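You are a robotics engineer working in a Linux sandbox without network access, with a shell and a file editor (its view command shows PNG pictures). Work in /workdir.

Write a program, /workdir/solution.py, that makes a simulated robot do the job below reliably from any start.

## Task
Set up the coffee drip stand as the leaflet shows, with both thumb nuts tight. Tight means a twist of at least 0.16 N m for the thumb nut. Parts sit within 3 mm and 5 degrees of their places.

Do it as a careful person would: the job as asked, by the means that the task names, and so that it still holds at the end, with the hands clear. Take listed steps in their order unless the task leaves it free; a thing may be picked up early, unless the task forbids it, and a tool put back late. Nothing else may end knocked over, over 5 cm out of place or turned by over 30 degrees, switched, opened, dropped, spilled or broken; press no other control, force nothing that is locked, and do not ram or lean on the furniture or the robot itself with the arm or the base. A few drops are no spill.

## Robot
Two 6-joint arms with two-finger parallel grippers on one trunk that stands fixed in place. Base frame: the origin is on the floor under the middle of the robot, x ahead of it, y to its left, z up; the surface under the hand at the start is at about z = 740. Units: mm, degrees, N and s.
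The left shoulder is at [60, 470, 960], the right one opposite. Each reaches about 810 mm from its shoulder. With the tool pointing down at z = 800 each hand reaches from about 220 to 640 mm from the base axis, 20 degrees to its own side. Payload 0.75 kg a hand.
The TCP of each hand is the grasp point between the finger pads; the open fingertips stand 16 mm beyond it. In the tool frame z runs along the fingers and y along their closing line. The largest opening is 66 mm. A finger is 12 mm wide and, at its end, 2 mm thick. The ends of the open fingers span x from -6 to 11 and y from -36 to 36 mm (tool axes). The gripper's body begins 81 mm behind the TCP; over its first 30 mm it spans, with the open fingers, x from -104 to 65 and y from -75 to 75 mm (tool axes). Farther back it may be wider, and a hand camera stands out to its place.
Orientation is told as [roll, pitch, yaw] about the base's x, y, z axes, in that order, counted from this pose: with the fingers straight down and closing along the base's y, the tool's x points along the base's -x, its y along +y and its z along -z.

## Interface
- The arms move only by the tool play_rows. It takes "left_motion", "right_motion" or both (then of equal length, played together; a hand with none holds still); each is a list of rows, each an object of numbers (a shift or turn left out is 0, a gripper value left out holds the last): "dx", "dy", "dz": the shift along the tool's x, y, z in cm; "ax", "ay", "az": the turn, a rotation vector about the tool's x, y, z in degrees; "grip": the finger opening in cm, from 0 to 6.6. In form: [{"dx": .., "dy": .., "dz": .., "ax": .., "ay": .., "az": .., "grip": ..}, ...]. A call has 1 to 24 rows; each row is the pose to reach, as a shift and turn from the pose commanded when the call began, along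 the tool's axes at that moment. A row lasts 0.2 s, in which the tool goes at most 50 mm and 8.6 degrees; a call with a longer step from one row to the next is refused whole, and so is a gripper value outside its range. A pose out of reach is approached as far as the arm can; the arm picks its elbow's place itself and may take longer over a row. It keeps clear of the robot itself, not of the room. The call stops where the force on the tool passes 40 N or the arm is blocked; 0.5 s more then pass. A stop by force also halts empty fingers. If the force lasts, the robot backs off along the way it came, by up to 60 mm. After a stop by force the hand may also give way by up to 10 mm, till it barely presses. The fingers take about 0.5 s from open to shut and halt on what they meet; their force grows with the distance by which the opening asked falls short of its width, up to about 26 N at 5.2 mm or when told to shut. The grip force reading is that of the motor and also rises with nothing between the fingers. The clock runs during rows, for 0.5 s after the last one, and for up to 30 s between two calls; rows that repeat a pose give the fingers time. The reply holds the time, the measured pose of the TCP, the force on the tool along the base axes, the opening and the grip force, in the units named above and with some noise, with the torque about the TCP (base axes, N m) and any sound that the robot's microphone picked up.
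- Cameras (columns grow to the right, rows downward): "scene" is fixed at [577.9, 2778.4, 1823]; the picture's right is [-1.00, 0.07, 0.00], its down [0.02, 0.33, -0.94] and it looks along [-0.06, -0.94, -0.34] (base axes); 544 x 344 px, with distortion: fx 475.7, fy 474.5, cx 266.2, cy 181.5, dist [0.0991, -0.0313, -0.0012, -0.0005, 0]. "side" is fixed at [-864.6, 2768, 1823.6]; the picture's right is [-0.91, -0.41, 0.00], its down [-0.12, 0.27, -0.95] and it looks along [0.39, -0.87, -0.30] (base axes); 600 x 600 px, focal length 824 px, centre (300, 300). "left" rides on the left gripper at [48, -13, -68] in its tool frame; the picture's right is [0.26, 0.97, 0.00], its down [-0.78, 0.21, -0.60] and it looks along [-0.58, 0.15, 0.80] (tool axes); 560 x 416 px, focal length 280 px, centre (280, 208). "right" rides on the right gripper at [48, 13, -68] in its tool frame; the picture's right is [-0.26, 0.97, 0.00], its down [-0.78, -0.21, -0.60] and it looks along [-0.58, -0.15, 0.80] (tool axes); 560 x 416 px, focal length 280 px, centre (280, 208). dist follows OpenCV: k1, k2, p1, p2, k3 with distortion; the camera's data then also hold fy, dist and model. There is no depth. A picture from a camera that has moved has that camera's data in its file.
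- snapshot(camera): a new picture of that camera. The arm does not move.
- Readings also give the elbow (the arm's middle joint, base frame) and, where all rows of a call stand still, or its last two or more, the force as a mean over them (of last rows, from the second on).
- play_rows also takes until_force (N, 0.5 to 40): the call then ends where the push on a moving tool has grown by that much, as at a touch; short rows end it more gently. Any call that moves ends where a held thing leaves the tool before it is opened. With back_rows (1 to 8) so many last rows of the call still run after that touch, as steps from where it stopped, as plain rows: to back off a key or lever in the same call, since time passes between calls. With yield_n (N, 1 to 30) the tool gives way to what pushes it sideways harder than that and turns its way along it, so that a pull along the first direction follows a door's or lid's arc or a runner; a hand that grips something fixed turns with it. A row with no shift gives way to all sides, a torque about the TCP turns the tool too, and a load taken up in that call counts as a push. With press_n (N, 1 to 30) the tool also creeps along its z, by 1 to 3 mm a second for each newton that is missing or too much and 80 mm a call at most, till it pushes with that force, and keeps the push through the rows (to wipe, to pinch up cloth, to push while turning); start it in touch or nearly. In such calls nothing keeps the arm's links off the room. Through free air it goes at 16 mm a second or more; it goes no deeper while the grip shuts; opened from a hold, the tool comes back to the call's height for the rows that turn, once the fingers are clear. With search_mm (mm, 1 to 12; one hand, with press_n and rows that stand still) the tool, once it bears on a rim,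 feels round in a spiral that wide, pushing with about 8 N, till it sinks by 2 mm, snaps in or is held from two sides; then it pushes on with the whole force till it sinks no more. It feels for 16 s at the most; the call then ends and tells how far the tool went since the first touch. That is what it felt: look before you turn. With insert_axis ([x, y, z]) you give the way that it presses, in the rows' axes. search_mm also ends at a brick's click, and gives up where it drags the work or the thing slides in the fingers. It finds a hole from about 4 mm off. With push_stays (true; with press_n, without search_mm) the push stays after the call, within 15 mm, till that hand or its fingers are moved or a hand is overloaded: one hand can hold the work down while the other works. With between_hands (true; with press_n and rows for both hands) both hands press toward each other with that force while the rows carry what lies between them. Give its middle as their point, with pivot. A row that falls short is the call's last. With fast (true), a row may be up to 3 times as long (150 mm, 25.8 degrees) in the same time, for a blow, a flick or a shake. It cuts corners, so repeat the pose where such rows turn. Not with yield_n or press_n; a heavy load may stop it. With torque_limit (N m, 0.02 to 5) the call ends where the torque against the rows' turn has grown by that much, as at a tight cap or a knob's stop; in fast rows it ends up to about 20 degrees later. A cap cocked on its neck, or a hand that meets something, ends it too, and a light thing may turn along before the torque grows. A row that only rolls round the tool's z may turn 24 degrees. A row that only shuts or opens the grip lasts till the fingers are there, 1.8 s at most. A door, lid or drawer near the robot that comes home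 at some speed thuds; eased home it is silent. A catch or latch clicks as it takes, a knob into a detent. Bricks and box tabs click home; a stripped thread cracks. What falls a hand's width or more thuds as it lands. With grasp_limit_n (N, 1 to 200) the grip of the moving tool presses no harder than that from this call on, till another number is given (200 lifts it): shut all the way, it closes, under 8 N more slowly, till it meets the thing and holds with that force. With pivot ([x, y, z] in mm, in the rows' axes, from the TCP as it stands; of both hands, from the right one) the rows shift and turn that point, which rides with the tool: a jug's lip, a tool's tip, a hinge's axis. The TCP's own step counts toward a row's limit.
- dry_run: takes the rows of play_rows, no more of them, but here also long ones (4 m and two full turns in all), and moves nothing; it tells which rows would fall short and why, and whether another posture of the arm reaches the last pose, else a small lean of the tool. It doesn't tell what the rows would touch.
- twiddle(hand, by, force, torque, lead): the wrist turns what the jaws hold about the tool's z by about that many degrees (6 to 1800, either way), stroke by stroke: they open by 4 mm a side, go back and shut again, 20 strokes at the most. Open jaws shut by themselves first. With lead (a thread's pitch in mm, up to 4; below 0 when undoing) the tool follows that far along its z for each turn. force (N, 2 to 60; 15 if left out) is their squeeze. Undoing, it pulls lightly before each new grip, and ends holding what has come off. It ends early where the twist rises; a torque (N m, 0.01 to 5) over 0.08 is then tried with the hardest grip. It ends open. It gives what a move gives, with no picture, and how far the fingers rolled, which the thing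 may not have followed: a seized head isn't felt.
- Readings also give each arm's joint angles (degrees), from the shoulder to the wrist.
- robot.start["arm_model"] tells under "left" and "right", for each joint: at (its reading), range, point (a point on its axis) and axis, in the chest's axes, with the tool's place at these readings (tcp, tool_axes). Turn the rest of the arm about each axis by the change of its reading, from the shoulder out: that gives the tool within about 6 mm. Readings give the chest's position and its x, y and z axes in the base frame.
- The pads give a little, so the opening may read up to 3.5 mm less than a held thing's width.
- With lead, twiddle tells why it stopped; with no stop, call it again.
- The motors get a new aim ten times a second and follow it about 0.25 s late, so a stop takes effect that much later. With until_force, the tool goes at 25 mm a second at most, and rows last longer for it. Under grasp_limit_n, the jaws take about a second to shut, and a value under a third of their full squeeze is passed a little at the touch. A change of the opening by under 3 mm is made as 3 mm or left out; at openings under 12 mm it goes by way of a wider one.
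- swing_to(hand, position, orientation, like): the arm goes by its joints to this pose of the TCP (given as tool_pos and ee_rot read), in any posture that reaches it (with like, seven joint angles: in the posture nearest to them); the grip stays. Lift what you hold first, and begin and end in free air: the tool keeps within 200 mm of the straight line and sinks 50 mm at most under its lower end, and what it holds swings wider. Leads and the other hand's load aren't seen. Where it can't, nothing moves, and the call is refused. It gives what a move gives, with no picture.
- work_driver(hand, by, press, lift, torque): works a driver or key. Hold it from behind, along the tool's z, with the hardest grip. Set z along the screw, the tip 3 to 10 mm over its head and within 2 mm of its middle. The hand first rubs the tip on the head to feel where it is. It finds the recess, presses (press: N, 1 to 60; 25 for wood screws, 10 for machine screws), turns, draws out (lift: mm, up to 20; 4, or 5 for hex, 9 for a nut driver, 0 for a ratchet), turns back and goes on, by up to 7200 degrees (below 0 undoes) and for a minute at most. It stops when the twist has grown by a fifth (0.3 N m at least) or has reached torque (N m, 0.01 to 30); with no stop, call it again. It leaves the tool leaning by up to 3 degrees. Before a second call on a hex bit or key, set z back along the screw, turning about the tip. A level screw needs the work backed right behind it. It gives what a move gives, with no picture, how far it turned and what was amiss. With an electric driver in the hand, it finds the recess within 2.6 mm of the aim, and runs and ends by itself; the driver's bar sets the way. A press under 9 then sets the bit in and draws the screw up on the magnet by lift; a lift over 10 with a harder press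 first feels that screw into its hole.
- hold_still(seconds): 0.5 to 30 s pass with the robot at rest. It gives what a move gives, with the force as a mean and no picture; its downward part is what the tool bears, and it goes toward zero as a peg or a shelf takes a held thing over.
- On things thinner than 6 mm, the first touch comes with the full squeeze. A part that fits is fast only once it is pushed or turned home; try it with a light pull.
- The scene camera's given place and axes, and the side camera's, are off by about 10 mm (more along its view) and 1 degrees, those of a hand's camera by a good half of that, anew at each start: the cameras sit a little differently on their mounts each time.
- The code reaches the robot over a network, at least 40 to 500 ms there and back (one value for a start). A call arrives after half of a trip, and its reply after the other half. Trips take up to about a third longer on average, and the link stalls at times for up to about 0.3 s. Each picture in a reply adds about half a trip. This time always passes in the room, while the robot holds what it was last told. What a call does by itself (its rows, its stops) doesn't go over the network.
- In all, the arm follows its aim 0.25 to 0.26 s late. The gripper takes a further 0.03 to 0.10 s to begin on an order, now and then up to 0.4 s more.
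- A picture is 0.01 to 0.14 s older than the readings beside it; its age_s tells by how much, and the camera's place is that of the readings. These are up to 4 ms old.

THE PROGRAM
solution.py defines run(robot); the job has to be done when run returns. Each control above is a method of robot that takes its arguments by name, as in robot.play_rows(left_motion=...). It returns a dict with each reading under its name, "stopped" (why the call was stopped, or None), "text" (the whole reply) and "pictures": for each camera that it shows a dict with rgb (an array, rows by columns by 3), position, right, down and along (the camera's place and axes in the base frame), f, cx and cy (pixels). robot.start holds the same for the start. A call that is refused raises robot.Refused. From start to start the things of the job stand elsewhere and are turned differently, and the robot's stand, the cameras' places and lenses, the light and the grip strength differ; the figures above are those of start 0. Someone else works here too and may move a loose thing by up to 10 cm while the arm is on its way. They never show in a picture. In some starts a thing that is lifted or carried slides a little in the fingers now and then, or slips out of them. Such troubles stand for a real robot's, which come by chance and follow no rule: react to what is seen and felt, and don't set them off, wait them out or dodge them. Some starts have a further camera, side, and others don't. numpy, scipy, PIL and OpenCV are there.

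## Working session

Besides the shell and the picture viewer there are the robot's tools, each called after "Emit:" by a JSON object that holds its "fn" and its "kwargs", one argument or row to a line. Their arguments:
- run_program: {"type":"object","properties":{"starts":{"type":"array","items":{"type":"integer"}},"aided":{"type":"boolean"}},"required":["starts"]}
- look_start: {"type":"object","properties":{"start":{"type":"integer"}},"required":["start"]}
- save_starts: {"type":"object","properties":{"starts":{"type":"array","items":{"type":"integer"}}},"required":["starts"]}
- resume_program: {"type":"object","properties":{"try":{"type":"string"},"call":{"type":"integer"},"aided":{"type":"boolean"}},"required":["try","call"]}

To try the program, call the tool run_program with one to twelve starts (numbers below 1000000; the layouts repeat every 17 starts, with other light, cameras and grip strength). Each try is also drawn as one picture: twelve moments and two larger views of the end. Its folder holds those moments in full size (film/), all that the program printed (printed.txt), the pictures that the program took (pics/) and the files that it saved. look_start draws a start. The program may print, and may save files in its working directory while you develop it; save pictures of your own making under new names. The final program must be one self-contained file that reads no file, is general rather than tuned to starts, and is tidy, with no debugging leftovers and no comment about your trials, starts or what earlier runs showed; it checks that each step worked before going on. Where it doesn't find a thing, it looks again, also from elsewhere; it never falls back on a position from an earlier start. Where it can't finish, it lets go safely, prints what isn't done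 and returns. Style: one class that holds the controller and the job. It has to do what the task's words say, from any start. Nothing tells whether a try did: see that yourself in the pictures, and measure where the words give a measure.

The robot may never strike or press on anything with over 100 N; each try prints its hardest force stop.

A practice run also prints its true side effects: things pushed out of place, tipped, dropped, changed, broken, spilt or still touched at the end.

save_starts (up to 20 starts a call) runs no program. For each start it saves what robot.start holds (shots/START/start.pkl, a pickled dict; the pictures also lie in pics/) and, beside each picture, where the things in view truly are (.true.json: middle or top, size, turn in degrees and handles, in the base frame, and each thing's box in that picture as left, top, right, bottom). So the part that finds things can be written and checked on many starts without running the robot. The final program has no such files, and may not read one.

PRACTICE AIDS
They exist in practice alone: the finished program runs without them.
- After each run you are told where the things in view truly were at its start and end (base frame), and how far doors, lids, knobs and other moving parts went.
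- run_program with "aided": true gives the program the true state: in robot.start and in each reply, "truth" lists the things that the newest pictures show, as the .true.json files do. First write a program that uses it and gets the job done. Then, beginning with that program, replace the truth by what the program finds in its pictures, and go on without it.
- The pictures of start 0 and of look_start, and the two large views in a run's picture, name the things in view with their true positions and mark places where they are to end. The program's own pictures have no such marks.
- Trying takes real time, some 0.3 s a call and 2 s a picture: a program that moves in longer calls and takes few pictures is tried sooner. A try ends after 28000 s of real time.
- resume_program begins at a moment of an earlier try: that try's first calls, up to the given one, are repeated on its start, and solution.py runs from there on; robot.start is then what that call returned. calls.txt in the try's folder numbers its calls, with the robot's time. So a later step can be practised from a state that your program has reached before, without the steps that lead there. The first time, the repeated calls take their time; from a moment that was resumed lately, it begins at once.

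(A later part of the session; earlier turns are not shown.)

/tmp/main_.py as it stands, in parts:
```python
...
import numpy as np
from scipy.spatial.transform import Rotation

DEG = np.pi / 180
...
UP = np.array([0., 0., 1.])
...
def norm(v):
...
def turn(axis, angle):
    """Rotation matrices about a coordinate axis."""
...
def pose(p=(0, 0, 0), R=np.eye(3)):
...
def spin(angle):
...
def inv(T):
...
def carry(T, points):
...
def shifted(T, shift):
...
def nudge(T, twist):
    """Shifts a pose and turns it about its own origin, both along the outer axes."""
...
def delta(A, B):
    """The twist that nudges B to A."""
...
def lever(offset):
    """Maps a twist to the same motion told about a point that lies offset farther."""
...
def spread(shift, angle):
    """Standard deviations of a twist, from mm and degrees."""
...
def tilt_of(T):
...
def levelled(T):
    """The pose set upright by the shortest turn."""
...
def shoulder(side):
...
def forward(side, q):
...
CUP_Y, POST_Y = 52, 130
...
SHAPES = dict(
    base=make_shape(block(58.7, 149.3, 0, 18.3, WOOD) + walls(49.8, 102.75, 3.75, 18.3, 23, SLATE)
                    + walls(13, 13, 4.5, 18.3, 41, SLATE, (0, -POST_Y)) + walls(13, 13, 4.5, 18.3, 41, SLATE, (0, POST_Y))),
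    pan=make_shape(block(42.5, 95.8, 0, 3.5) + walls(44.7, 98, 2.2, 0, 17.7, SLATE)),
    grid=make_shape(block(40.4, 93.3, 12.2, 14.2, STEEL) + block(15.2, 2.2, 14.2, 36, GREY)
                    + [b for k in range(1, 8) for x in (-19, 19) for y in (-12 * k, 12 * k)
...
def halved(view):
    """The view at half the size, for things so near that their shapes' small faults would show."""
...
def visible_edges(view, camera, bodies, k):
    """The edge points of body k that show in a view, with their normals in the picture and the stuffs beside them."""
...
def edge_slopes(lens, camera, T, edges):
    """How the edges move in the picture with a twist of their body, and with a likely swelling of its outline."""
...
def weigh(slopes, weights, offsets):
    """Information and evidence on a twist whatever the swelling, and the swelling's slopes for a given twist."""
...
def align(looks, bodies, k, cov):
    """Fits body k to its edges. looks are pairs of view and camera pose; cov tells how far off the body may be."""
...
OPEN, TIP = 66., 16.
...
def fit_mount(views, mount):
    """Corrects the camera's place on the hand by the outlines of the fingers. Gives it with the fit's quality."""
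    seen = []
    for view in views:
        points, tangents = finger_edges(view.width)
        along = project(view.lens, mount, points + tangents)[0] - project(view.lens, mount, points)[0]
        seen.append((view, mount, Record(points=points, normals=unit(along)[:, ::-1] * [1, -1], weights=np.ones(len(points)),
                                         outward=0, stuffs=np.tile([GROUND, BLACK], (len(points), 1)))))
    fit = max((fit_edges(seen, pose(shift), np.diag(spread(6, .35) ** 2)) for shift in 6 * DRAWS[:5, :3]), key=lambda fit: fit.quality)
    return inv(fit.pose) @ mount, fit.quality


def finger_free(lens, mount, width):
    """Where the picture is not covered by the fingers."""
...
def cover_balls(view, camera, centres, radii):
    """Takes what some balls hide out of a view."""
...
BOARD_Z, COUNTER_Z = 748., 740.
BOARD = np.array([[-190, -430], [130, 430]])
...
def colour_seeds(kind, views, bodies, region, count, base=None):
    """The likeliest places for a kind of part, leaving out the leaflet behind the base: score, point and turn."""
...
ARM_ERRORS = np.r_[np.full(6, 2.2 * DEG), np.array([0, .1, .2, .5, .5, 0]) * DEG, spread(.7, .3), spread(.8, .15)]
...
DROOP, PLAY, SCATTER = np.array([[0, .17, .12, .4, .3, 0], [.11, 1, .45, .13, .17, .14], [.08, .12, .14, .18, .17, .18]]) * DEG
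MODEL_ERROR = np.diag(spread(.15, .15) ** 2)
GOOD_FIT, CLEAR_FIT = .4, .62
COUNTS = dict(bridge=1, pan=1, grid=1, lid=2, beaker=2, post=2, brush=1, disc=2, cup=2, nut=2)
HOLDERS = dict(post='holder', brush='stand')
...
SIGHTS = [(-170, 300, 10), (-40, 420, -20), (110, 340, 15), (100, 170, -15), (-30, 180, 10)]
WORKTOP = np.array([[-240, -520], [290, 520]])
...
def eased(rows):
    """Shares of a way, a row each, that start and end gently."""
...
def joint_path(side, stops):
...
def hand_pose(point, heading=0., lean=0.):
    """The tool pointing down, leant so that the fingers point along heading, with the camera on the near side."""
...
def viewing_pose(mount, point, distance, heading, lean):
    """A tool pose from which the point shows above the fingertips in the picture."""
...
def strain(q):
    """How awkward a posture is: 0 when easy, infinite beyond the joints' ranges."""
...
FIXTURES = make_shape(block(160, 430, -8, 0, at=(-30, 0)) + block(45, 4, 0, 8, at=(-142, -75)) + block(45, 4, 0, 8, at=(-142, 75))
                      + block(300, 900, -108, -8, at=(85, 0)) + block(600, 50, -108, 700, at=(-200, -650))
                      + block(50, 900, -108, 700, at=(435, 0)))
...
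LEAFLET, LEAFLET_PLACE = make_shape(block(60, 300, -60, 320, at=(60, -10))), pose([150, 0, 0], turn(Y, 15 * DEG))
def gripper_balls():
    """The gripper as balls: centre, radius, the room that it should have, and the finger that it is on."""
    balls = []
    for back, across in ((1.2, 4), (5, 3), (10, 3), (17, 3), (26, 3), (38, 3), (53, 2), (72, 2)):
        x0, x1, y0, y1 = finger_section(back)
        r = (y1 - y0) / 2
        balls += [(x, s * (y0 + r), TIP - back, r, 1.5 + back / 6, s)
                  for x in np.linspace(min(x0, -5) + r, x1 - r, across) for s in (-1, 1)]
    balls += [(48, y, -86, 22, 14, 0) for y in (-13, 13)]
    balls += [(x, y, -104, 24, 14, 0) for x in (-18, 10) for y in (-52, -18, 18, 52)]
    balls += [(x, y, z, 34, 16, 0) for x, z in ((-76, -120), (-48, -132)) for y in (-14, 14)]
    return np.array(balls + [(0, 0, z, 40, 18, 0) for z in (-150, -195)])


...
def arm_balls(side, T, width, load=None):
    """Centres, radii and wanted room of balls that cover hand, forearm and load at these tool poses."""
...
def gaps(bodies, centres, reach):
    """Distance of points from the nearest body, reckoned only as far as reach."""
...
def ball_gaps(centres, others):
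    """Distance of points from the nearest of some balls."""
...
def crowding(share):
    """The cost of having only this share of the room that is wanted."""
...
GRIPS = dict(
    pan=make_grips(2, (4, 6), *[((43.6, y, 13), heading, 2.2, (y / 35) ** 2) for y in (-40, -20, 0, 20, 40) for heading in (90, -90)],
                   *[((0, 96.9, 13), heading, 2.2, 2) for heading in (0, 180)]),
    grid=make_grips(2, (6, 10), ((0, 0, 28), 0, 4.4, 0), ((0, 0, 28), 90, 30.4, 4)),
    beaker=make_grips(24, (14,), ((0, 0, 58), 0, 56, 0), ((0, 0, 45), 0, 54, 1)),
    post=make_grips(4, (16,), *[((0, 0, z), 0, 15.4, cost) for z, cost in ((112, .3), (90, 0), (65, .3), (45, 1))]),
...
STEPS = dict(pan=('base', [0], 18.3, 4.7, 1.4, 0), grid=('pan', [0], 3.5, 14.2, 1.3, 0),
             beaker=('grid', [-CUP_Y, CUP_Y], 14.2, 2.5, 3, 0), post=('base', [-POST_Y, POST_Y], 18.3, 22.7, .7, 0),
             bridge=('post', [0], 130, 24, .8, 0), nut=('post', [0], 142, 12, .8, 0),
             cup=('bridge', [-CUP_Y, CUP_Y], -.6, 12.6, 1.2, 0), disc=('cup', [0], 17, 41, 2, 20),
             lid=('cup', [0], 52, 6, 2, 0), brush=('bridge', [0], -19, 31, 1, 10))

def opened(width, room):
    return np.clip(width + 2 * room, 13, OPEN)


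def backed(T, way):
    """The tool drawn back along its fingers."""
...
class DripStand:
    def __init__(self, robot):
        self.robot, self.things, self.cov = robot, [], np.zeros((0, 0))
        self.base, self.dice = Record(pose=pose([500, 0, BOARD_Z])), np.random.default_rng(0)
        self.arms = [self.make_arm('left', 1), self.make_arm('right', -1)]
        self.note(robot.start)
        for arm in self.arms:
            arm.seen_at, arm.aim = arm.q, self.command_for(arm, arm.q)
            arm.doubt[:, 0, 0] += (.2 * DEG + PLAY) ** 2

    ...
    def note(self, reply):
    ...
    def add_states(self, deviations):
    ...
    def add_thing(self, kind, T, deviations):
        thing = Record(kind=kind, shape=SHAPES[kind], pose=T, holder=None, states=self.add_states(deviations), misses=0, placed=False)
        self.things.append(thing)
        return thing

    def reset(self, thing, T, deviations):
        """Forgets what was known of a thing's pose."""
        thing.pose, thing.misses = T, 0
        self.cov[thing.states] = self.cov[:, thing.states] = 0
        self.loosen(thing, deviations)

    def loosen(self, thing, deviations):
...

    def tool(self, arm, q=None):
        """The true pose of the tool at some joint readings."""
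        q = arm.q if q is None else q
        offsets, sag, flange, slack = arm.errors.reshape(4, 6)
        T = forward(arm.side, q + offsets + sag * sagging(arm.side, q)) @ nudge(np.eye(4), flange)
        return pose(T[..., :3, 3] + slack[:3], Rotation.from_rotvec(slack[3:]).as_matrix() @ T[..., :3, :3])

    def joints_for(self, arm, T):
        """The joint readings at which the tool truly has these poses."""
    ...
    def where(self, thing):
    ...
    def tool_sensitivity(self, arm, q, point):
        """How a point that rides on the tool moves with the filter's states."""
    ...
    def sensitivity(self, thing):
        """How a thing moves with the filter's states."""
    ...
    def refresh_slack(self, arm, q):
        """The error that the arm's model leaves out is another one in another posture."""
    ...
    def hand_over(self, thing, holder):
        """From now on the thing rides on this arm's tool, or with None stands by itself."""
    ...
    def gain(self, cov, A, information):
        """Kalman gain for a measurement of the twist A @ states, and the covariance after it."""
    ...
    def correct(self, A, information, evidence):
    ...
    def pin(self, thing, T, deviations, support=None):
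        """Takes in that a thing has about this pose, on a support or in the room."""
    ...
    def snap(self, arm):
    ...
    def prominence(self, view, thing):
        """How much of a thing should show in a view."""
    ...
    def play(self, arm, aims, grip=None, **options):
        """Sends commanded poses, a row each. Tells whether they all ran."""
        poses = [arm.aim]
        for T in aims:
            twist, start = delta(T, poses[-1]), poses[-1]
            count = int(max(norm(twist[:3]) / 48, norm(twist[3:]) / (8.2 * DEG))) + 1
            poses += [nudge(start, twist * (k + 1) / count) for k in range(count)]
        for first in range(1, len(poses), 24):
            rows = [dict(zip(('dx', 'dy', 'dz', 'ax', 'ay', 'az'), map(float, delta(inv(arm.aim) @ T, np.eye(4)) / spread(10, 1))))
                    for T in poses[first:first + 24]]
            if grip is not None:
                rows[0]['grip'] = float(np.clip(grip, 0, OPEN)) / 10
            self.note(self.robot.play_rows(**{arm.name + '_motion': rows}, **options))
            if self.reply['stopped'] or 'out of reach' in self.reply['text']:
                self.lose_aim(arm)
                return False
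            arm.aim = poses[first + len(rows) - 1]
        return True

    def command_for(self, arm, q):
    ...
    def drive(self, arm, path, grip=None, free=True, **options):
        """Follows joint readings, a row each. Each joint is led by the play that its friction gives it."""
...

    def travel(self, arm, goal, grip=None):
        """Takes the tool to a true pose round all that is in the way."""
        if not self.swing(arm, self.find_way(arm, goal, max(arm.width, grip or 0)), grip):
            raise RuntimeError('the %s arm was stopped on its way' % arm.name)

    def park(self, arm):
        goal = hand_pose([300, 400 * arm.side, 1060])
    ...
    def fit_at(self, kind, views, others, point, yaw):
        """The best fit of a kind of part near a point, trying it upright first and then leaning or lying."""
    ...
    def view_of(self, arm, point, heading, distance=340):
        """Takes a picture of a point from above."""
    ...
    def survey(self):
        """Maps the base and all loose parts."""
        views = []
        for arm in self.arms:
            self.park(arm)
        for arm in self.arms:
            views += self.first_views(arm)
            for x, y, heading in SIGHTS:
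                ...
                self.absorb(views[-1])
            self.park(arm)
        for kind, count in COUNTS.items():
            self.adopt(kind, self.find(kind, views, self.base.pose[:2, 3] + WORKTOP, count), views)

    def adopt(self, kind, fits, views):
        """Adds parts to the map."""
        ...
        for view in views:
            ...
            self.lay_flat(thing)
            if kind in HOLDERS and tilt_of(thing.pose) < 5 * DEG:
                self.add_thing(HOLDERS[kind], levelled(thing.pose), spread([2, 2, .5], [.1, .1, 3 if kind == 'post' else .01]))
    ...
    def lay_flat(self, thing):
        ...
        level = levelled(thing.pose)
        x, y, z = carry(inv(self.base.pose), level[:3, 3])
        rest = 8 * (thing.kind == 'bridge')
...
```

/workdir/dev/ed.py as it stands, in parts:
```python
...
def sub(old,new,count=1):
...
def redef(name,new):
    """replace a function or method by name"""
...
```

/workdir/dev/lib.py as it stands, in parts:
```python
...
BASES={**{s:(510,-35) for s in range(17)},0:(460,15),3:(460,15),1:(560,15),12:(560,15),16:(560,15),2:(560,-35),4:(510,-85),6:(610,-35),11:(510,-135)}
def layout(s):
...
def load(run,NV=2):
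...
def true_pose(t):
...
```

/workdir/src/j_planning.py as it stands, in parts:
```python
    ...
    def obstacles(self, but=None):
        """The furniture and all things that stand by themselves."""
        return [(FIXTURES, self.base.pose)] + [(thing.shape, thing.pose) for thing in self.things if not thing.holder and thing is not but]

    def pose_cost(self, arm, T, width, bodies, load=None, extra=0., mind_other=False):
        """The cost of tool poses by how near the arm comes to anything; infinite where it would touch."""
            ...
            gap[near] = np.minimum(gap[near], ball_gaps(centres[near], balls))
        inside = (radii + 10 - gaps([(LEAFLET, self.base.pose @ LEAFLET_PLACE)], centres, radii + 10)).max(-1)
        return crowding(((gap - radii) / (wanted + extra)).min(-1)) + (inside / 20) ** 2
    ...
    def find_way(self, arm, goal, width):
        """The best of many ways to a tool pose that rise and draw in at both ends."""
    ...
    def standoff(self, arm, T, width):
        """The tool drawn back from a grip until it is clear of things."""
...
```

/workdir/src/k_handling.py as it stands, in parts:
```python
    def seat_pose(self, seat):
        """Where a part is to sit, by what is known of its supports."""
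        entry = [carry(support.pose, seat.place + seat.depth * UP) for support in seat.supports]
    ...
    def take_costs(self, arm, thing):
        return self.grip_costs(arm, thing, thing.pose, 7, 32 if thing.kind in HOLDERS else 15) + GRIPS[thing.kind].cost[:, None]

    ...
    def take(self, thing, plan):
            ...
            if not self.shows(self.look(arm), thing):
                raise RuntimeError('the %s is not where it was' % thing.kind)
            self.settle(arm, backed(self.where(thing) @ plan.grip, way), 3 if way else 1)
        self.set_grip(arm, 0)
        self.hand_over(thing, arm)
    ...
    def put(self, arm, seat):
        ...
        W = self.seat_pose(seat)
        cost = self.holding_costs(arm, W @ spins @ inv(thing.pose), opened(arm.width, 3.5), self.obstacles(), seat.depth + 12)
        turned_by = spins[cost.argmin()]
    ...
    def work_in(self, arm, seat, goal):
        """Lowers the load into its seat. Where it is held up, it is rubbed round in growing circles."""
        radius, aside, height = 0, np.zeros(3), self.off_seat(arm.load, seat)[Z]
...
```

```bash
cd /workdir
cat > /tmp/e3.py <<'EOF'
exec(open('/workdir/dev/ed.py').read())
sub("np.linspace(min(x0, -5) + r, x1 - r, across)","np.linspace(min(x0, -5) + r, max(x1, 8.5) - r, across)")
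sub("((43.6, y, 13), heading, 2.2,","((43.6, y, 14.5), heading, 2.2,")
sub("((0, 96.9, 13), heading, 2.2, 2)","((0, 96.9, 14.5), heading, 2.2, 2)")
sub("nut=('post', [0], 142, 12, .8, 0)","nut=('post', [0], 148.5, 5.5, .8, 0)")
sub("""

def opened(width, room):""","""# The thread: its pitch, how far a nut runs down it, and the twist at which the turning stops (N m).
PITCH, RUN, TWIST = 1., 6.5, .22


def rise_of(kind):
    \"\"\"How far a part has to be lifted to come out of any seat or holder.\"\"\"
    return max(15, STEPS[kind][3] + 10)


def opened(width, room):""")
sub("""        self.base, self.dice = Record(pose=pose([500, 0, BOARD_Z])), np.random.default_rng(0)
""","""        self.base, self.board, self.dice = None, pose([500, 0, BOARD_Z]), np.random.default_rng(0)
        self.setbacks, self.last_seen = 0, None
""")
sub("holder=None, states=self.add_states(deviations), misses=0, placed=False)","holder=None, states=self.add_states(deviations), placed=kind == 'base')")
sub("""        thing.pose, thing.misses = T, 0
""","""        thing.pose = inv(self.tool(thing.holder)) @ T if thing.holder else T
""")
sub("""    def tool(self, arm, q=None):""","""    def stir(self, shift):
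        \"\"\"The stand may have been pushed a little, with all that sits on it.\"\"\"
        A = np.zeros((len(self.cov), 6))
        for thing in self.things:
            if thing.placed:
                A[thing.states] = lever(thing.pose[:3, 3] - self.base.pose[:3, 3]) * spread([shift, shift, 0], [0, 0, shift / 3])
        self.cov += A @ A.T

    def forget(self, thing):
        \"\"\"Takes a thing off the map, to be sought again.\"\"\"
        self.hand_over(thing, None)
        self.things, self.last_seen = [known for known in self.things if known is not thing], thing.pose[:3, 3]

    def tool(self, arm, q=None):""")
redef('absorb','''
    def absorb(self, view, only=None, suspect=None):
        """Corrects the map and the arm by a picture. Gives the quality of the fit of each thing that should show in it."""
        arm, fits = view.arm, {}
        view.free = finger_free(view.lens, arm.mount, view.width)
        cover_balls(view, self.camera(view), *view.other_arm[:2])
        self.refresh_slack(arm, view.q)
        view.small = halved(view)
        for thing in sorted(self.things if only is None else only, key=lambda thing: (thing is suspect, -self.prominence(view, thing))):
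            fit, A = self.match(view, thing)
            if thing is suspect and fit.count > 12 and fit.quality < .8 and self.follow(view, thing, fit.quality):
                fit, A = self.match(view, thing)
            if fit.count > 12:
                fits[id(thing)] = fit.quality
                if fit.quality > GOOD_FIT:
                    damping = np.linalg.inv(np.eye(6) + fit.information @ MODEL_ERROR)
                    self.correct(A, damping @ fit.information, damping @ fit.evidence)
        view.camera = self.camera(view)
        return fits

    def match(self, view, thing, T=None, cov=None):
        """Fits a thing in a view, from the map or from a guess. Gives the fit and how it depends on the filter's states."""
        k, bodies, camera = [known is thing for known in self.things].index(True), self.bodies(), self.camera(view)
        A = self.sensitivity(thing) - self.tool_sensitivity(view.arm, view.q, bodies[k][1][:3, 3])
        near = norm(carry(bodies[k][1], thing.shape.middle) - camera[:3, 3]) < 125
        if T is not None:
            bodies[k] = thing.shape, T
        return align([(view.small if near else view, camera)], bodies, k, A @ self.cov @ A.T + MODEL_ERROR if cov is None else cov), A

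    def follow(self, view, thing, quality):
        """Tries whether a thing has slid or tipped, and if the view says so, takes it there."""
        T, fits = self.where(thing), []
        pivot = self.tool(thing.holder)[:3, 3] if thing.holder else carry(T, thing.shape.middle)
        for shift, angle in ((2, 3), (6, 9)):
            about = lever(T[:3, 3] - pivot) * spread(shift, angle * min(1, 60 / thing.shape.radius))
            rough = self.match(view, thing, T, about @ about.T)[0]
            fits.append(self.match(view, thing, rough.pose, about @ about.T / 9)[0])
        best = max(fits, key=lambda fit: fit.quality * (fit.count > 12))
        if best.quality < max(quality + .15, GOOD_FIT + .1):
            return False
        self.reset(thing, best.pose, spread(1.5, 2))
        return True
''')
redef('play','''
    def send(self, arm, poses, grip=None, **options):
        """Plays commanded poses, a row each, in one call. Tells whether they all ran."""
        rows = [dict(zip(('dx', 'dy', 'dz', 'ax', 'ay', 'az'), map(float, delta(inv(arm.aim) @ T, np.eye(4)) / spread(10, 1)))) for T in poses]
        if grip is not None:
            rows[0]['grip'] = float(np.clip(grip, 0, OPEN)) / 10
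        self.note(self.robot.play_rows(**{arm.name + '_motion': rows}, **options))
        ran = not self.reply['stopped'] and 'out of reach' not in self.reply['text']
        arm.aim = poses[-1] if ran else forward(arm.side, arm.q)
        return ran

    def play(self, arm, aims, grip=None, **options):
        """Plays commanded poses in steps that a row can take. After a stop the arm is made to stay where it is."""
        poses = [arm.aim]
        for T in aims:
            twist, start = delta(T, poses[-1]), poses[-1]
            count = int(max(norm(twist[:3]) / 48, norm(twist[3:]) / (8.4 * DEG))) + 1
            poses += [nudge(start, twist * (k + 1) / count) for k in range(count)]
        for first in range(1, len(poses), 24):
            if not self.send(arm, poses[first:first + 24], grip, **options):
                arm.stop = self.reply['stopped'] or 'out of reach'
                arm.doubt[:, 0, 0] += (.1 * DEG + PLAY / 2) ** 2
                self.send(arm, [self.command_for(arm, arm.q)])
                if 'torque_limit' not in options or 'torque' not in arm.stop:
                    raise RuntimeError('the %s arm was stopped: %s' % (arm.name, arm.stop))
                return False
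        return True
''')
redef('lose_aim','')
redef('settle','''
    def settle(self, arm, goal, within, free=True):
        """Takes the tool to a true pose and then takes out what it misses."""
        for _ in range(4):
            if norm(delta(goal, self.tool(arm)) * [1, 1, .5 * free, 80, 80, 80]) < within:
                break
            self.move(arm, goal, 8, free=free)
''')
redef('travel','''
    def travel(self, arm, goal, grip=None):
        """Takes the tool to a true pose round all that is in the way."""
        stops = self.find_way(arm, goal, max(arm.width, grip or 0))
        self.drive(arm, joint_path(arm.side, [arm.q, *stops]), grip)
''')
redef('swing','')
redef('move','''
    def move(self, arm, goal, pace, free=True):
        """Takes the tool straight to a true pose, at about pace mm a row."""
        start = self.tool(arm)
        twist = delta(goal, start)
        shares = eased(max(norm(twist[:3]) / pace, norm(twist[3:]) / (5 * DEG)))
        self.drive(arm, self.joints_for(arm, nudge(start, shares * twist)), free=free)
''')
redef('set_grip','''
    def set_grip(self, arm, width):
        self.play(arm, [arm.aim], width)
''')
redef('look','''
    def look(self, arm, suspect=None):
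        """Takes a picture and corrects the map by it. Gives how well the suspect fits, or None if it is out of view."""
        return self.absorb(self.snap(arm), suspect=suspect).get(id(suspect))
''')
redef('find','''
    def find(self, kind, views, region, count=1):
        """Poses of parts of a kind that the views show and the map lacks, best first."""
        others, fits = self.bodies(), []
        for score, point, yaw in colour_seeds(kind, views, others, region, count + 3, self.board[:2, 3] if self.base else None):
            if score > .1 and sum(fit.quality > CLEAR_FIT for fit in fits) < count:
                fit = self.fit_at(kind, views, others + [(SHAPES[kind], fit.pose) for fit in fits], point, yaw)
                if fit.quality > GOOD_FIT and all(norm(fit.pose[:3, 3] - known.pose[:3, 3]) > 12 for known in fits):
                    fits.append(fit)
        return sorted(fits, key=lambda fit: -fit.quality)[:count]
''')
sub("""        for view in views:
            self.absorb(view)
        return views
""","""        for view in views:
            self.absorb(view)
        self.board = self.base.pose
        return views
""")
sub("""        for kind, count in COUNTS.items():
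            self.adopt(kind, self.find(kind, views, self.base.pose[:2, 3] + WORKTOP, count), views)
""","""        self.board = self.base.pose
        for kind, count in COUNTS.items():
            self.adopt(kind, self.find(kind, views, self.board[:2, 3] + WORKTOP, count), views)

    def parts(self, kind):
        return [thing for thing in self.things if thing.kind == kind]

    def seek(self, kind):
        \"\"\"Looks for the parts of a kind that the map lacks: where one was last, then all over the counter.\"\"\"
        places = [carry(self.board, np.array([x, y * side, 0])) for side in (1, -1) for x, y, _ in SIGHTS]
        if self.last_seen is not None:
            near = np.r_[self.last_seen[:2], BOARD_Z]
            places = [near + [x, 0, 0] for x in (0, -60)] + sorted(places, key=lambda place: norm(place - near))
        views, self.last_seen = [], None
        for place in places:
            missing = COUNTS[kind] - len(self.parts(kind))
            if missing:
                arm = self.arms[int(place[Y] < 0)]
                self.park(self.other(arm))
                x, y, _ = place - shoulder(arm.side)
                views.append(self.view_of(arm, place, np.arctan2(y, x) / DEG + self.dice.uniform(-30, 30), 300))
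                self.absorb(views[-1])
                if len(views) > 1:
                    self.adopt(kind, self.find(kind, views, self.board[:2, 3] + WORKTOP, missing), views)
""")
sub("            if kind in HOLDERS and tilt_of(thing.pose) < 5 * DEG:","            if kind in HOLDERS and tilt_of(thing.pose) < 5 * DEG and len(self.parts(HOLDERS[kind])) < COUNTS[kind]:")
sub("x, y, z = carry(inv(self.base.pose), level[:3, 3])","x, y, z = carry(inv(self.board), level[:3, 3])")
sub("return [(FIXTURES, self.base.pose)]","return [(FIXTURES, self.board)]")
sub("self.base.pose @ LEAFLET_PLACE","self.board @ LEAFLET_PLACE")
redef('holding_costs','''
    def holding_costs(self, arm, thing, T, width, room, own=()):
        """The cost of each tool pose for taking or leaving a part, with the fingers opening by room on each side."""
        cost = np.max([strain(self.joints_for(arm, at)) for at in (T, shifted(T, rise_of(thing.kind) * UP), backed(T, 50))], 0)
        width, worst, bodies = np.broadcast_to(width, cost.shape), np.zeros(cost.shape), self.obstacles(thing)
        for way, opening, more in [(way, opened(width, room), own) for way in (0, 12, 25, 50)] + [(0, width + 2, ())]:
            fit = np.isfinite(cost + worst)
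            if fit.any():
                worst[fit] = np.maximum(worst[fit], self.pose_cost(arm, backed(T[fit], way), opening[fit], [*bodies, *more]))
        return cost + worst
''')
redef('grip_costs','''
    def grip_costs(self, thing, W, room):
        """The cost for each arm of each grip, in each turn of the part's symmetry, with the part at W."""
        grips = GRIPS[thing.kind]
        return np.array([self.holding_costs(arm, thing, W @ grips.spins @ grips.pose[:, None], grips.width[:, None], room, [(thing.shape, W)])
                         for arm in self.arms])
''')
EOF
python3 /tmp/e3.py
cat > src/k_seats.py <<'EOF'
    # ------------------------------------------------------------ seats, and choosing grips for them

    def seats_for(self, kind):
        support, places, height, depth, room, drop = STEPS[kind]
        groups = [self.parts(support)] if kind == 'bridge' else [[thing] for thing in self.parts(support)]
        return [Record(supports=group, place=np.array([0, along, height]), yaw=0, depth=depth, room=room, drop=drop, final=True, part=None)
                for group in groups for along in places]

    def free_spots(self, thing, count):
        """Seats on the board where a part can be put down, those that both arms reach best first."""
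        x, y, yaw = self.dice.uniform([*BOARD[0], -np.pi], [*BOARD[1], np.pi], (2500, 3)).T
        W = pose(np.c_[x, y, 0 * x], turn(Z, yaw))
        rim = carry(W, thing.shape.points[::1 + len(thing.shape.points) // 80])
        inside = (np.abs(rim[..., :2] - BOARD.mean(0)) < BOARD[1] - BOARD.mean(0) - 4).all((1, 2))
        W, rim, yaw = self.board @ W[inside], carry(self.board, rim[inside]), yaw[inside]
        rim[..., Z] = np.maximum(rim[..., Z], BOARD_Z + 8)
        gap = gaps(self.obstacles(thing), rim, 8).min(1)
        reach = np.max([norm(W[:, :3, 3] - shoulder(side)) for side in (1, -1)], 0) + self.dice.uniform(0, 80, len(W))
        return [Record(supports=[self.base], place=carry(inv(self.base.pose), W[k, :3, 3]), yaw=yaw[k], depth=0, room=10, drop=0, final=False)
                for k in reach.argsort() if gap[k] > 7][:count]

    def seat_pose(self, seat):
        """Where a part is to sit, by what is known of its supports."""
        entry = [carry(support.pose, seat.place + seat.depth * UP) for support in seat.supports]
        R = levelled(seat.supports[0].pose)[:3, :3] @ turn(Z, seat.yaw)
        if len(entry) == 2:
            x, y, _ = entry[1] - entry[0]
            R = turn(Z, np.arctan2(-x, y))
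        return pose(np.mean(entry, 0) - seat.depth * UP, R)

    def off_seat(self, thing, seat):
        return self.where(thing)[:3, 3] - self.seat_pose(seat)[:3, 3]

    def drops(self, seat):
        """The heights over a seat at which its part may be let go, with their costs."""
        return [(drop, drop / 4) for drop in np.arange(0, seat.drop + 1, 5)]

    def put_costs(self, thing, seat):
        return np.min([self.grip_costs(thing, shifted(self.seat_pose(seat), drop * UP), 3.5).min(2) + cost
                       for drop, cost in self.drops(seat)], 0)[..., None]

    def take_costs(self, thing, W):
        return self.grip_costs(thing, W, 7) + GRIPS[thing.kind].cost[:, None]

    def best_grip(self, thing, costs, seat):
        grips, (a, g, s) = GRIPS[thing.kind], np.unravel_index(costs.argmin(), costs.shape)
        return Record(cost=costs.min(), thing=thing, arm=self.arms[a], grip=grips.spins[s] @ grips.pose[g], width=grips.width[g], seat=seat)

    def plan(self, kind, seats):
        """The next move for a kind of part: into the hardest of its seats, or to a spot from which it can get there."""
        things = [thing for thing in self.parts(kind) if not thing.placed]
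        if not things:
            raise RuntimeError('no %s was found' % kind)
        takes, puts = [self.take_costs(thing, thing.pose) for thing in things], [self.put_costs(things[0], seat) for seat in seats]
        costs = np.minimum([[(take + put).min() for put in puts] for take in takes], 20) + [1e-3 * min(put.min(), 20) for put in puts]
        i, j = max(zip(*linear_sum_assignment(costs)), key=lambda pair: costs[pair])
        thing, plan = things[i], self.best_grip(things[i], takes[i] + puts[j], seats[j])
        for k, spot in enumerate(self.free_spots(thing, 150) if plan.cost > 6 else []):
            there = self.take_costs(thing, self.seat_pose(spot))
            staged = self.best_grip(thing, takes[i] + there.min(2)[..., None] + (there + puts[j]).min() + 4, spot)
            plan = min(plan, staged, key=lambda choice: choice.cost)
            if k > 20 and plan.cost < 6 + k / 5:
                break
        if not np.isfinite(plan.cost):
            raise RuntimeError('no grip takes the %s to its place' % kind)
        return plan

    # ------------------------------------------------------------ one hand watching the other

    def doubt(self, thing, seat, cov):
        """How far a part may be off its seat, at both its ends, for all that is known."""
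        W, own, total = self.seat_pose(seat), self.sensitivity(thing), 0
        for end, support in zip((-1, 1), (seat.supports[0], seat.supports[-1])):
            offset = end * W[:3, Y] * thing.shape.high[Y] * (thing.shape.high[Y] > 50)
            A = lever(offset) @ own - lever(W[:3, 3] + seat.depth * UP + offset - support.pose[:3, 3]) @ self.sensitivity(support)
            total += np.diag(A @ cov @ A.T) @ [1, 1, .15, 200, 200, 0] / 4
        return np.sqrt(total)

    def foreseen_doubt(self, arm, q, thing, seat):
        """The doubt that would be left after a picture from these joint readings."""
        other, camera, bodies, cov = self.other(arm), self.tool(arm, q) @ arm.mount, self.bodies(), self.cov.copy()
        view = Record(lens=arm.lens, free=finger_free(arm.lens, arm.mount, OPEN))
        cover_balls(view, camera, *arm_balls(other.side, self.tool(other), other.width)[:2])
        cov[arm.states[18:], arm.states[18:]] += ARM_ERRORS[18:] ** 2
        for k, shown in enumerate(self.things):
            wanted = shown.kind in ('base', 'bridge') or any(shown is part for part in (thing, *seat.supports))
            edges = visible_edges(view, camera, bodies, k) if wanted else Record(points=[])
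            if len(edges.points) and edges.weights.sum() > 15:
                information = weigh(edge_slopes(arm.lens, camera, bodies[k][1], edges), .5 * edges.weights, 0)[0]
                A = self.sensitivity(shown) - self.tool_sensitivity(arm, q, bodies[k][1][:3, 3])
                cov = self.gain(cov, A, np.linalg.solve(np.eye(6) + information @ MODEL_ERROR, information))[1]
        return self.doubt(thing, seat, cov)

    def vantage(self, arm, thing, seat, seated):
        """A pose from which a free hand best sees a part and its seat, and the doubt that it would leave."""
        other, W = self.other(arm), self.seat_pose(seat)
        heading, lean, distance, along = self.dice.uniform([-150 * DEG, -20 * DEG, 130, -1], [150 * DEG, 65 * DEG, 300, 1], (1500, 4)).T
        T = viewing_pose(arm.mount, W[:3, 3] + (seat.depth + 10) * UP + np.outer(along, W[:3, Y]) * thing.shape.high[Y], distance, heading, lean)
        cost = strain(self.joints_for(arm, T))
        T, cost = T[cost < 2], cost[cost < 2]
        cost += self.pose_cost(arm, T, OPEN, self.obstacles(), extra=20)
        centres, radii, _ = arm_balls(arm.side, T, OPEN)
        for at in (self.tool(other), seated, backed(seated, 70)):
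            cost += crowding((ball_gaps(centres, arm_balls(other.side, at, other.width, other.load)) - radii).min(1) / 45)
        T, cost = T[cost < 2][:40], cost[cost < 2][:40]
        doubts = np.array([self.foreseen_doubt(arm, q, thing, seat) for q in self.joints_for(arm, T)])
        return min(zip(T, doubts, doubts * (1 + .08 * cost)), key=lambda choice: choice[2], default=(None, np.inf))[:2]

    def watch(self, arm, thing, seat, seated, enough):
        """Looks at a part and its seat with a free hand until little doubt is left or no more can be learnt."""
        for _ in range(2):
            doubt = self.doubt(thing, seat, self.cov)
            T, left = self.vantage(arm, thing, seat, seated) if doubt > enough else (None, np.inf)
            if left > .8 * doubt:
                break
            self.travel(arm, T, OPEN)
            self.look(arm, thing)

EOF
cat > src/l_handling.py <<'EOF'
    # ------------------------------------------------------------ taking and putting

    def reach_for(self, arm, thing, grip, width, room):
        """Brings the open fingers round a part, looking at it on the way."""
        self.park(self.other(arm))
        self.travel(arm, self.standoff(arm, thing.pose @ grip, opened(width, room)), opened(width, room))
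        for way in (22, 0):
            if not thing.placed:
                self.loosen(thing, spread(.5, 1))
            quality = self.look(arm, thing)
            if quality is not None and quality < GOOD_FIT - .08 * min(self.setbacks, 2) - .1 * (way == 0) and not thing.placed:
                self.forget(thing)
                raise RuntimeError('the %s is not where it was' % thing.kind)
            T = thing.pose @ grip
            if not np.isfinite(self.holding_costs(arm, thing, T[None], width, room)[0]):
                raise RuntimeError('the grip on the %s is blocked' % thing.kind)
            self.settle(arm, backed(T, way), 3 if way else 1)

    def holds(self, arm, width):
        return max(width - 6, 1) < arm.width < width + 4

    def take(self, plan):
        arm, thing = plan.arm, plan.thing
        self.reach_for(arm, thing, plan.grip, plan.width, 7)
        self.set_grip(arm, 0)
        if not self.holds(arm, plan.width):
            self.loosen(thing, spread(3, 4))
            raise RuntimeError('the fingers missed the %s' % thing.kind)
        self.hand_over(thing, arm)
        self.loosen(thing, spread([.7, 2, .7], 2))
        thing.width = arm.width
        self.move(arm, shifted(self.tool(arm), rise_of(thing.kind) * UP), 8)

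    def check_load(self, arm):
        """Makes sure that the load is still in the fingers, and sees how it sits there."""
        if not self.holds(arm, arm.load.width):
            raise RuntimeError('the %s slipped' % arm.load.kind)
        self.look(arm, arm.load)

    def way_in(self, arm, seat):
        """The cost of seating the load as it is held, the turn of its symmetry for that, and the height for letting go."""
        thing, spins = arm.load, GRIPS[arm.load.kind].spins
        choices = [(cost + more, turned_by, drop) for drop, more in self.drops(seat) for cost, turned_by in
                   zip(self.holding_costs(arm, thing, shifted(self.seat_pose(seat), drop * UP) @ spins @ inv(thing.pose), arm.width, 3.5), spins)]
        return min(choices, key=lambda choice: choice[0])

    def put(self, arm, seat):
        """Seats the load, lets go and checks the result."""
        thing, helper = arm.load, self.other(arm)
        self.check_load(arm)

        def goal(height):
            return shifted(self.seat_pose(seat) @ turned_by, height * UP) @ inv(thing.pose)

        for attempt in range(3):
            cost, turned_by, drop = self.way_in(arm, seat)
            if not np.isfinite(cost):
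                raise RuntimeError('the %s cannot be seated as it is held' % thing.kind)
            if norm(delta(goal(seat.depth + 15), self.tool(arm)) / spread(40, 15)) > 1:
                self.park(helper)
                self.travel(arm, goal(seat.depth + 28))
            self.settle(arm, goal(seat.depth + 15), 4)
            self.check_load(arm)
            self.watch(helper, thing, seat, goal(drop), max(.35, seat.room / 4))
            if np.isfinite(self.holding_costs(arm, thing, goal(drop)[None], arm.width, 3.5)[0]):
                self.settle(arm, goal(seat.depth + 5), max(.8, seat.room / 2))
                if self.work_in(arm, seat, goal, drop):
                    break
            self.move(arm, shifted(self.tool(arm), (seat.depth + 15 - self.off_seat(thing, seat)[Z]) * UP), 8, free=False)
            self.loosen(thing, spread(1.5, 2))
            self.stir(1.5)
        else:
            raise RuntimeError('the %s does not go in' % thing.kind)
        if 1.1 < seat.room < 5:
            self.settle(arm, shifted(goal(drop), self.evening_out(seat)), .9, free=False)
        self.release(arm, seat, drop)
        if seat.final:
            self.confirm(arm, thing, seat)

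    def evening_out(self, seat):
        """A shift within a seat that halves how far the seat is off its place over the base."""
        x, y, _ = carry(inv(self.base.pose), self.seat_pose(seat)[:3, 3])
        return self.base.pose[:3, :2] @ np.clip(np.array([-x, CUP_Y * round(y / CUP_Y) - y]) / 2, -seat.room / 2, seat.room / 2)

    def rub(self, arm, goal, radius):
        """Presses toward a tool pose, going round it in a level circle on the way."""
        if radius:
            angles = np.linspace(0, 3 * np.pi, 19)
            circle = radius * np.minimum(1, np.minimum(angles, angles[::-1]) / 1.5)[:, None] * turn(Z, angles)[:, :, X]
            self.drive(arm, self.joints_for(arm, shifted(goal, np.r_[circle + UP, [0 * UP]])), free=False)
            self.stir(.15 * radius)
        else:
            self.move(arm, goal, 4, free=False)

    def work_in(self, arm, seat, goal, floor):
        """Lowers the load into its seat. Where it is held up, it is rubbed round in growing circles."""
        radius, aside, height = 0, np.zeros(3), self.off_seat(arm.load, seat)[Z]
        while radius < 5:
            before = min(height, seat.depth)
            self.rub(arm, shifted(goal(max(before - 8, floor - 2.5)), aside), radius)
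            off = self.off_seat(arm.load, seat)
            height = off[Z]
            if height < floor + max(1.3, seat.depth / 12) + 3 * (floor > 0 or not seat.final):
                return True
            if height < seat.depth - 3:
                aside = (off - np.clip(off, -seat.room, seat.room)) * [1, 1, 0]
            radius = 0 if height < before - 2.5 else radius + 1.5
        return False

    def release(self, arm, seat, drop):
        """Lets go of the load, which should come to rest upright in its seat, and draws back."""
        thing, width = arm.load, opened(arm.width, 4)
        self.set_grip(arm, width)
        self.hand_over(thing, None)
        self.loosen(thing, spread([.5 + drop / 10, .5 + drop / 10, 3 + drop], [2, 2, .5]))
        rest = shifted(levelled(thing.pose), -self.off_seat(thing, seat)[Z] * UP)
        self.pin(thing, rest, spread([1e3, 1e3, .6], [.6, .6, 1e3]), seat.supports[0])
        self.move(arm, self.standoff(arm, self.tool(arm), width), 12)

    def confirm(self, arm, thing, seat):
        """Checks by sight that a part sits in its seat."""
        quality = self.look(arm, thing) or 0
        if quality < CLEAR_FIT:
            quality = max(quality, self.look(self.other(arm), thing) or 0)
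        if quality < GOOD_FIT:
            self.loosen(thing, spread(1, 1))
            self.park(arm)
            self.watch(arm, thing, seat, self.tool(self.other(arm)), 0)
            quality = max(quality, self.look(arm, thing) or 0)
        if quality < .25:
            self.forget(thing)
            raise RuntimeError('the %s is not in its seat' % thing.kind)
        off = self.off_seat(thing, seat)
        if norm(off[:2]) > 2.6 or abs(off[Z]) > 2.4 or tilt_of(thing.pose) > 4 * DEG:
            raise RuntimeError('the %s sits askew' % thing.kind)
        thing.placed, seat.part = True, thing
        self.pin(thing, shifted(levelled(thing.pose), -off), spread([seat.room, seat.room, .6], [.6, .6, 1e3]), seat.supports[0])

    # ------------------------------------------------------------ screwing

    def strokes_for(self, nut, seat):
        """The arm that turns a nut best, and its grips on the nut from the start of a stroke to its end."""
        grips, lengths = GRIPS['nut'], np.arange(1, 11)
        costs = self.grip_costs(nut, self.seat_pose(seat), 6) + grips.cost[:, None]
        worst = np.maximum.accumulate([np.roll(costs, k, -1) for k in (0, *lengths)])[1:] + (40 / lengths)[:, None, None, None]
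        if not np.isfinite(worst.min()):
            raise RuntimeError('no hand can turn the nut')
        k, a, g, s = np.unravel_index(worst.argmin(), worst.shape)
        return self.arms[a], spin((s - np.arange(2 * lengths[k] + 1) / 2) * 2 * np.pi / len(grips.spins)) @ grips.pose[g]

    def stroke(self, arm, seat, grips):
        """Turns the nut once and goes back with open fingers. Gives the angle and whether the twist stopped it."""
        nut, width = seat.part, GRIPS['nut'].width[0]
        axis = pose(nut.pose[:3, 3], self.seat_pose(seat)[:3, :3])
        self.settle(arm, axis @ grips[0], 1.6)
        self.set_grip(arm, 0)
        if not self.holds(arm, width):
            raise RuntimeError('the fingers missed the nut')
        start = self.tool(arm)
        ran = self.drive(arm, self.joints_for(arm, shifted(axis, -1.5 * UP) @ grips[1:]), free=False, torque_limit=TWIST)
        angle = -delta(self.tool(arm), start)[5]
        self.set_grip(arm, opened(width, 6))
        nut.pose = shifted(nut.pose, -UP * min(PITCH * angle / (2 * np.pi), max(self.off_seat(nut, seat)[Z], 0)))
        self.loosen(nut, spread([.1, .1, .2], 0))
        passed = np.argmin(norm((axis @ grips)[:, :3, Y] - self.tool(arm)[:3, Y]))
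        self.drive(arm, self.joints_for(arm, axis @ grips[passed::-1]))
        return angle, not ran

    def tighten(self, seat):
        """Runs a nut down its stud until two strokes in turn are stopped by the twist."""
        nut, turned, stops = seat.part, 0, 0
        arm, grips = self.strokes_for(nut, seat)
        grips_on_nut = inv(pose(R=nut.pose[:3, :3])) @ pose(R=self.seat_pose(seat)[:3, :3]) @ grips[0]
        self.reach_for(arm, nut, grips_on_nut, GRIPS['nut'].width[0], 6)
        while stops < 2:
            angle, stopped = self.stroke(arm, seat, grips)
            turned, stops = turned + angle, (stops + 1) * stopped
            if turned > 2 * np.pi * (RUN + 3) / PITCH:
                raise RuntimeError('the nut does not tighten')
        self.move(arm, self.standoff(arm, self.tool(arm), arm.width), 12)
        self.stir(1.5)
        self.confirm(arm, nut, seat)

    # ------------------------------------------------------------ the job

    def recover(self):
        """After a setback: gets the hands clear, and puts down or gives up for lost what they held."""
        for arm in self.arms:
            if arm.load and not self.holds(arm, arm.load.width):
                self.forget(arm.load)
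            if arm.load:
                self.set_down(arm)
            else:
                self.set_grip(arm, opened(arm.width, 5))
                if self.pose_cost(arm, self.tool(arm)[None], arm.width, self.obstacles(), extra=10)[0] > 1:
                    self.move(arm, self.standoff(arm, self.tool(arm), arm.width), 12)

    def set_down(self, arm):
        spots = self.free_spots(arm.load, 60)
        self.put(arm, min(spots, key=lambda spot: self.way_in(arm, spot)[0]))

    def persist(self, step, done, tries):
        """Repeats a step until its aim is reached, getting clear after each setback."""
        self.setbacks, trouble = 0, None
        for _ in range(tries):
            if done():
                return
            try:
                if trouble:
                    self.recover()
                trouble = None
                step()
            except (RuntimeError, self.robot.Refused) as error:
                self.setbacks, trouble = self.setbacks + 1, error
                self.report(error)
        if not done():
            raise RuntimeError(trouble)

    def report(self, trouble):
        print('setback:', trouble)

    def fit_next(self, kind, seats):
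        self.seek(kind)
        plan = self.plan(kind, [seat for seat in seats if not seat.part])
        self.take(plan)
        self.put(plan.arm, plan.seat)

    def fit_all(self, kind):
        seats = self.seats_for(kind)
        self.persist(lambda: self.fit_next(kind, seats), lambda: all(seat.part for seat in seats), 5 + 3 * len(seats))
        return seats
EOF
rm src/k_handling.py
python3 - <<'EOF'
exec(open('/workdir/dev/ed.py').read())
s=open('/workdir/src/j_planning.py').read(); print(s[-300:])
sub("from scipy.spatial.transform import Rotation","from scipy.optimize import linear_sum_assignment\nfrom scipy.spatial.transform import Rotation")
EOF
cat > dev/t6.py <<'EOF'
exec(open('/workdir/dev/lib.py').read())
def fake(s):
    L=pickle.load(open(f'/workdir/runs/008_start17/log.pkl','rb'))
    class R: start=L[0][2]
    j=DripStand(R); j.base=j.add_thing('base',pose([*BASES[s],748]),spread(1,1)); j.board=j.base.pose
    for t in layout(s):
        T=true_pose(t); c=np.array(t['centre'],float)
        if t['tilt']:
            r=c[:2]-BASES[s]-BOARD.mean(0); over=np.abs(r)-(BOARD[1]-BOARD.mean(0)); k=over.argmax(); out=np.eye(3)[k]*np.sign(r[k])
            R_=Rotation.from_rotvec(np.cross(UP,out)*t['tilt']*DEG).as_matrix()@T[:3,:3]; T=pose(c-R_[:,2]*SHAPES[t['kind']].high[2]/2,R_)
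        j.add_thing(t['kind'],T,spread(1,1))
        if t['kind'] in HOLDERS: j.add_thing(HOLDERS[t['kind']],T,spread(1,1))
    for a in j.arms: a.q=j.joints_for(a,hand_pose([300,400*a.side,1060]))
    return j
if __name__=='__main__':
  for s in [int(a) for a in sys.argv[1:]] or range(17):
    j=fake(s); t0=time.time(); out=[]
    for kind in STEPS:
        seats=j.seats_for(kind)
        for _ in range(6):
            if all(x.part for x in seats): break
            try: p=j.plan(kind,[x for x in seats if not x.part])
            except RuntimeError as e:
                out.append('!!'+kind+str(e)[:8]); t=[t for t in j.parts(kind) if not t.placed]
                for a,x in zip(t,[x for x in seats if not x.part]): a.pose=j.seat_pose(x); a.placed=True; x.part=a
                break
            t=p.thing; out.append(f"{kind[:4]}{p.arm.name[0].upper()}{p.cost:.0f}/{180-tilt_of(p.grip)/DEG:.0f}"+('' if p.seat.final else '>'))
            t.pose=j.seat_pose(p.seat)
            if p.seat.final: t.placed=True; p.seat.part=t
        if kind=='nut':
            for x in seats:
                if x.part:
                    x.place=x.place-RUN*UP
                    try: a,g=j.strokes_for(x.part,x); out.append(f'[{a.name[0]}{(len(g)-1)*7.5:.0f}/{180-tilt_of(g[0])/DEG:.0f}]')
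                    except RuntimeError: out.append('!!screw')
    print(s,f'{time.time()-t0:.0f}s',*out,flush=True)
EOF
(OMP_NUM_THREADS=1 python3 dev/t6.py 0 1 2 4 5 6 7 8 > /tmp/o1 2>&1 &) ; OMP_NUM_THREADS=1 timeout 560 python3 dev/t6.py 9 10 11 12 13 14 15 16; cat /tmp/o1
```

```text
""The tool drawn back from a grip until it is clear of things."""
        ways = np.arange(50, 140, 15.)
        poses = backed(T, ways)
        cost = strain(self.joints_for(arm, poses)) + self.pose_cost(arm, poses, width, self.obstacles(), extra=15) + ways / 60
        return poses[cost.argmin()]

9 20s panL7/22> panL1/22 gridR0/22 beakL1/45 beakL0/22 postL4/8> postL0/8 postR0/0 bridR1/30 nutL4/8> nutL0/15 nutR0/8 [l135/30] [r150/8] cupR1/30 cupR0/15 discR4/38 discR1/15 lidL2/30 lidR0/15 brusR2/30
10 10s panL2/22 gridR0/22 beakL2/45 beakL0/22 postL4/8> postR0/15 postL0/8 bridR1/30 nutL2/38 nutR1/30 [l135/30] [r150/8] cupR1/30 cupR0/15 discR4/38 discR1/15 lidL2/30 lidR0/15 brusR2/30
11 47s panL12/0> panR4/30 gridR4/8 beakL1/45 beakR1/38 postL4/0> postL1/38 postR0/8 bridR0/8 !!nutno grip  [r150/0] [r90/38] cupR0/15 cupR0/15 discR2/22 discR0/0 lidL4/45 lidR0/8 brusR0/15
12 49s panL2/30 !!gridno grip  beakL1/38 beakL0/22 postL5/8> postR1/30 postL0/15 bridL5/38 !!nutno grip  [l120/30] [r120/38] cupR5/52 cupR1/30 discL4/45 discR4/38 lidR2/30 lidL1/30 brusR8/60
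13 10s panL1/22 gridR0/22 beakL2/45 beakL0/22 postL4/8> postR0/15 postL0/8 bridR1/30 nutR1/30 nutL0/15 [l135/30] [r150/8] cupR1/30 cupR0/15 discR3/38 discR1/15 lidL2/30 lidR0/15 brusR2/30
14 10s panL1/22 gridR0/22 beakL2/45 beakL0/22 postL4/8> postR0/15 postL0/8 bridR1/30 nutR2/38 nutL0/15 [l135/30] [r150/8] cupR1/30 cupR0/15 discR4/38 discR1/15 lidL2/30 lidR0/15 brusR2/30
15 11s panL6/8> panL1/22 gridR0/22 beakL2/45 beakL0/22 postL4/8> postR0/15 postL0/8 bridR1/30 nutL6/68 nutL0/15 [l135/30] [r150/8] cupR1/30 cupR0/15 discR4/38 discR2/15 lidL2/30 lidR0/15 brusR2/30
16 24s panL2/15 !!gridno grip  beakL1/38 beakL0/22 postL5/8> postR1/30 postL0/15 bridL5/38 nutL6/60 nutL0/15 [l120/30] [r120/38] cupR2/52 cupR1/30 discR3/38 !!discno disc  lidR2/38 lidL2/30 brusR8/60
0 10s panL0/0 gridR1/22 beakL0/22 beakL0/0 postL3/52 postL0/0 bridR1/22 nutL3/45 nutL0/8 [l150/0] [r150/0] cupR1/38 cupR0/15 discR4/38 discR1/15 lidR0/15 lidL0/22 brusR1/30
1 33s panL1/22 !!gridno grip  beakL1/38 beakL0/22 postL5/15> postR0/15 postL0/15 bridL5/38 nutL4/8> nutL5/30 nutR0/22 [l120/30] [r120/38] cupR2/52 cupR1/30 discR7/0> discR4/30 discL3/30 lidL3/30 lidR2/30 brusR8/60
2 10s panL11/0> panL5/22 gridR1/30 beakL3/52 beakL1/30 postL5/8> postR1/45 postL0/22 bridR2/38 nutR4/45 nutL1/22 [l105/30] [r120/22] cupR1/45 cupR0/22 discR4/45 discR4/22 lidL2/38 lidR2/30 brusR5/38
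4 20s panL9/22> panL2/30 gridR0/8 beakR2/45 beakL1/30 postL4/0> postL0/22 postR0/15 bridR0/15 nutL11/0> nutL0/22 nutR0/0 [r150/0] [l120/38] cupR0/22 cupR0/15 discR2/22 discR0/8 lidL2/38 lidR0/8 brusR0/22
5 10s panL1/22 gridR4/22 beakL1/45 beakL0/22 postL4/8> postL0/8 postR0/8 bridR1/30 nutR2/38 nutL0/22 [l135/30] [r150/8] cupR1/30 cupR0/15 discR4/38 discR1/15 lidL2/30 lidR0/15 brusR2/30
6 27s !!panno grip  !!gridno grip  beakL6/0> beakR2/45 beakL1/45 postL5/22> postL1/38 postR1/30 !!bridgeno grip  nutL4/0> nutL1/30 nutR0/22 [r120/38] [l90/45] cupR2/52 cupR1/38 discR7/52 discR5/38 lidL3/45 lidR2/38 brusR7/60
7 10s panL2/15 gridR0/22 beakL1/45 beakL0/22 postL4/8> postR0/15 postL0/8 bridR1/30 nutR2/38 nutL0/15 [l135/30] [r150/8] cupR1/30 cupR0/15 discR4/38 discR1/15 lidL2/30 lidR0/15 brusR2/30
8 17s panL1/22 gridR0/22 beakL2/45 beakL1/22 postL4/8> postL0/8 postR0/8 bridR1/22 nutL4/0> nutL0/22 nutR0/8 [l135/30] [r150/8] cupR1/30 cupR0/15 discR4/38 discR1/15 lidL2/30 lidR0/15 brusR2/30
```

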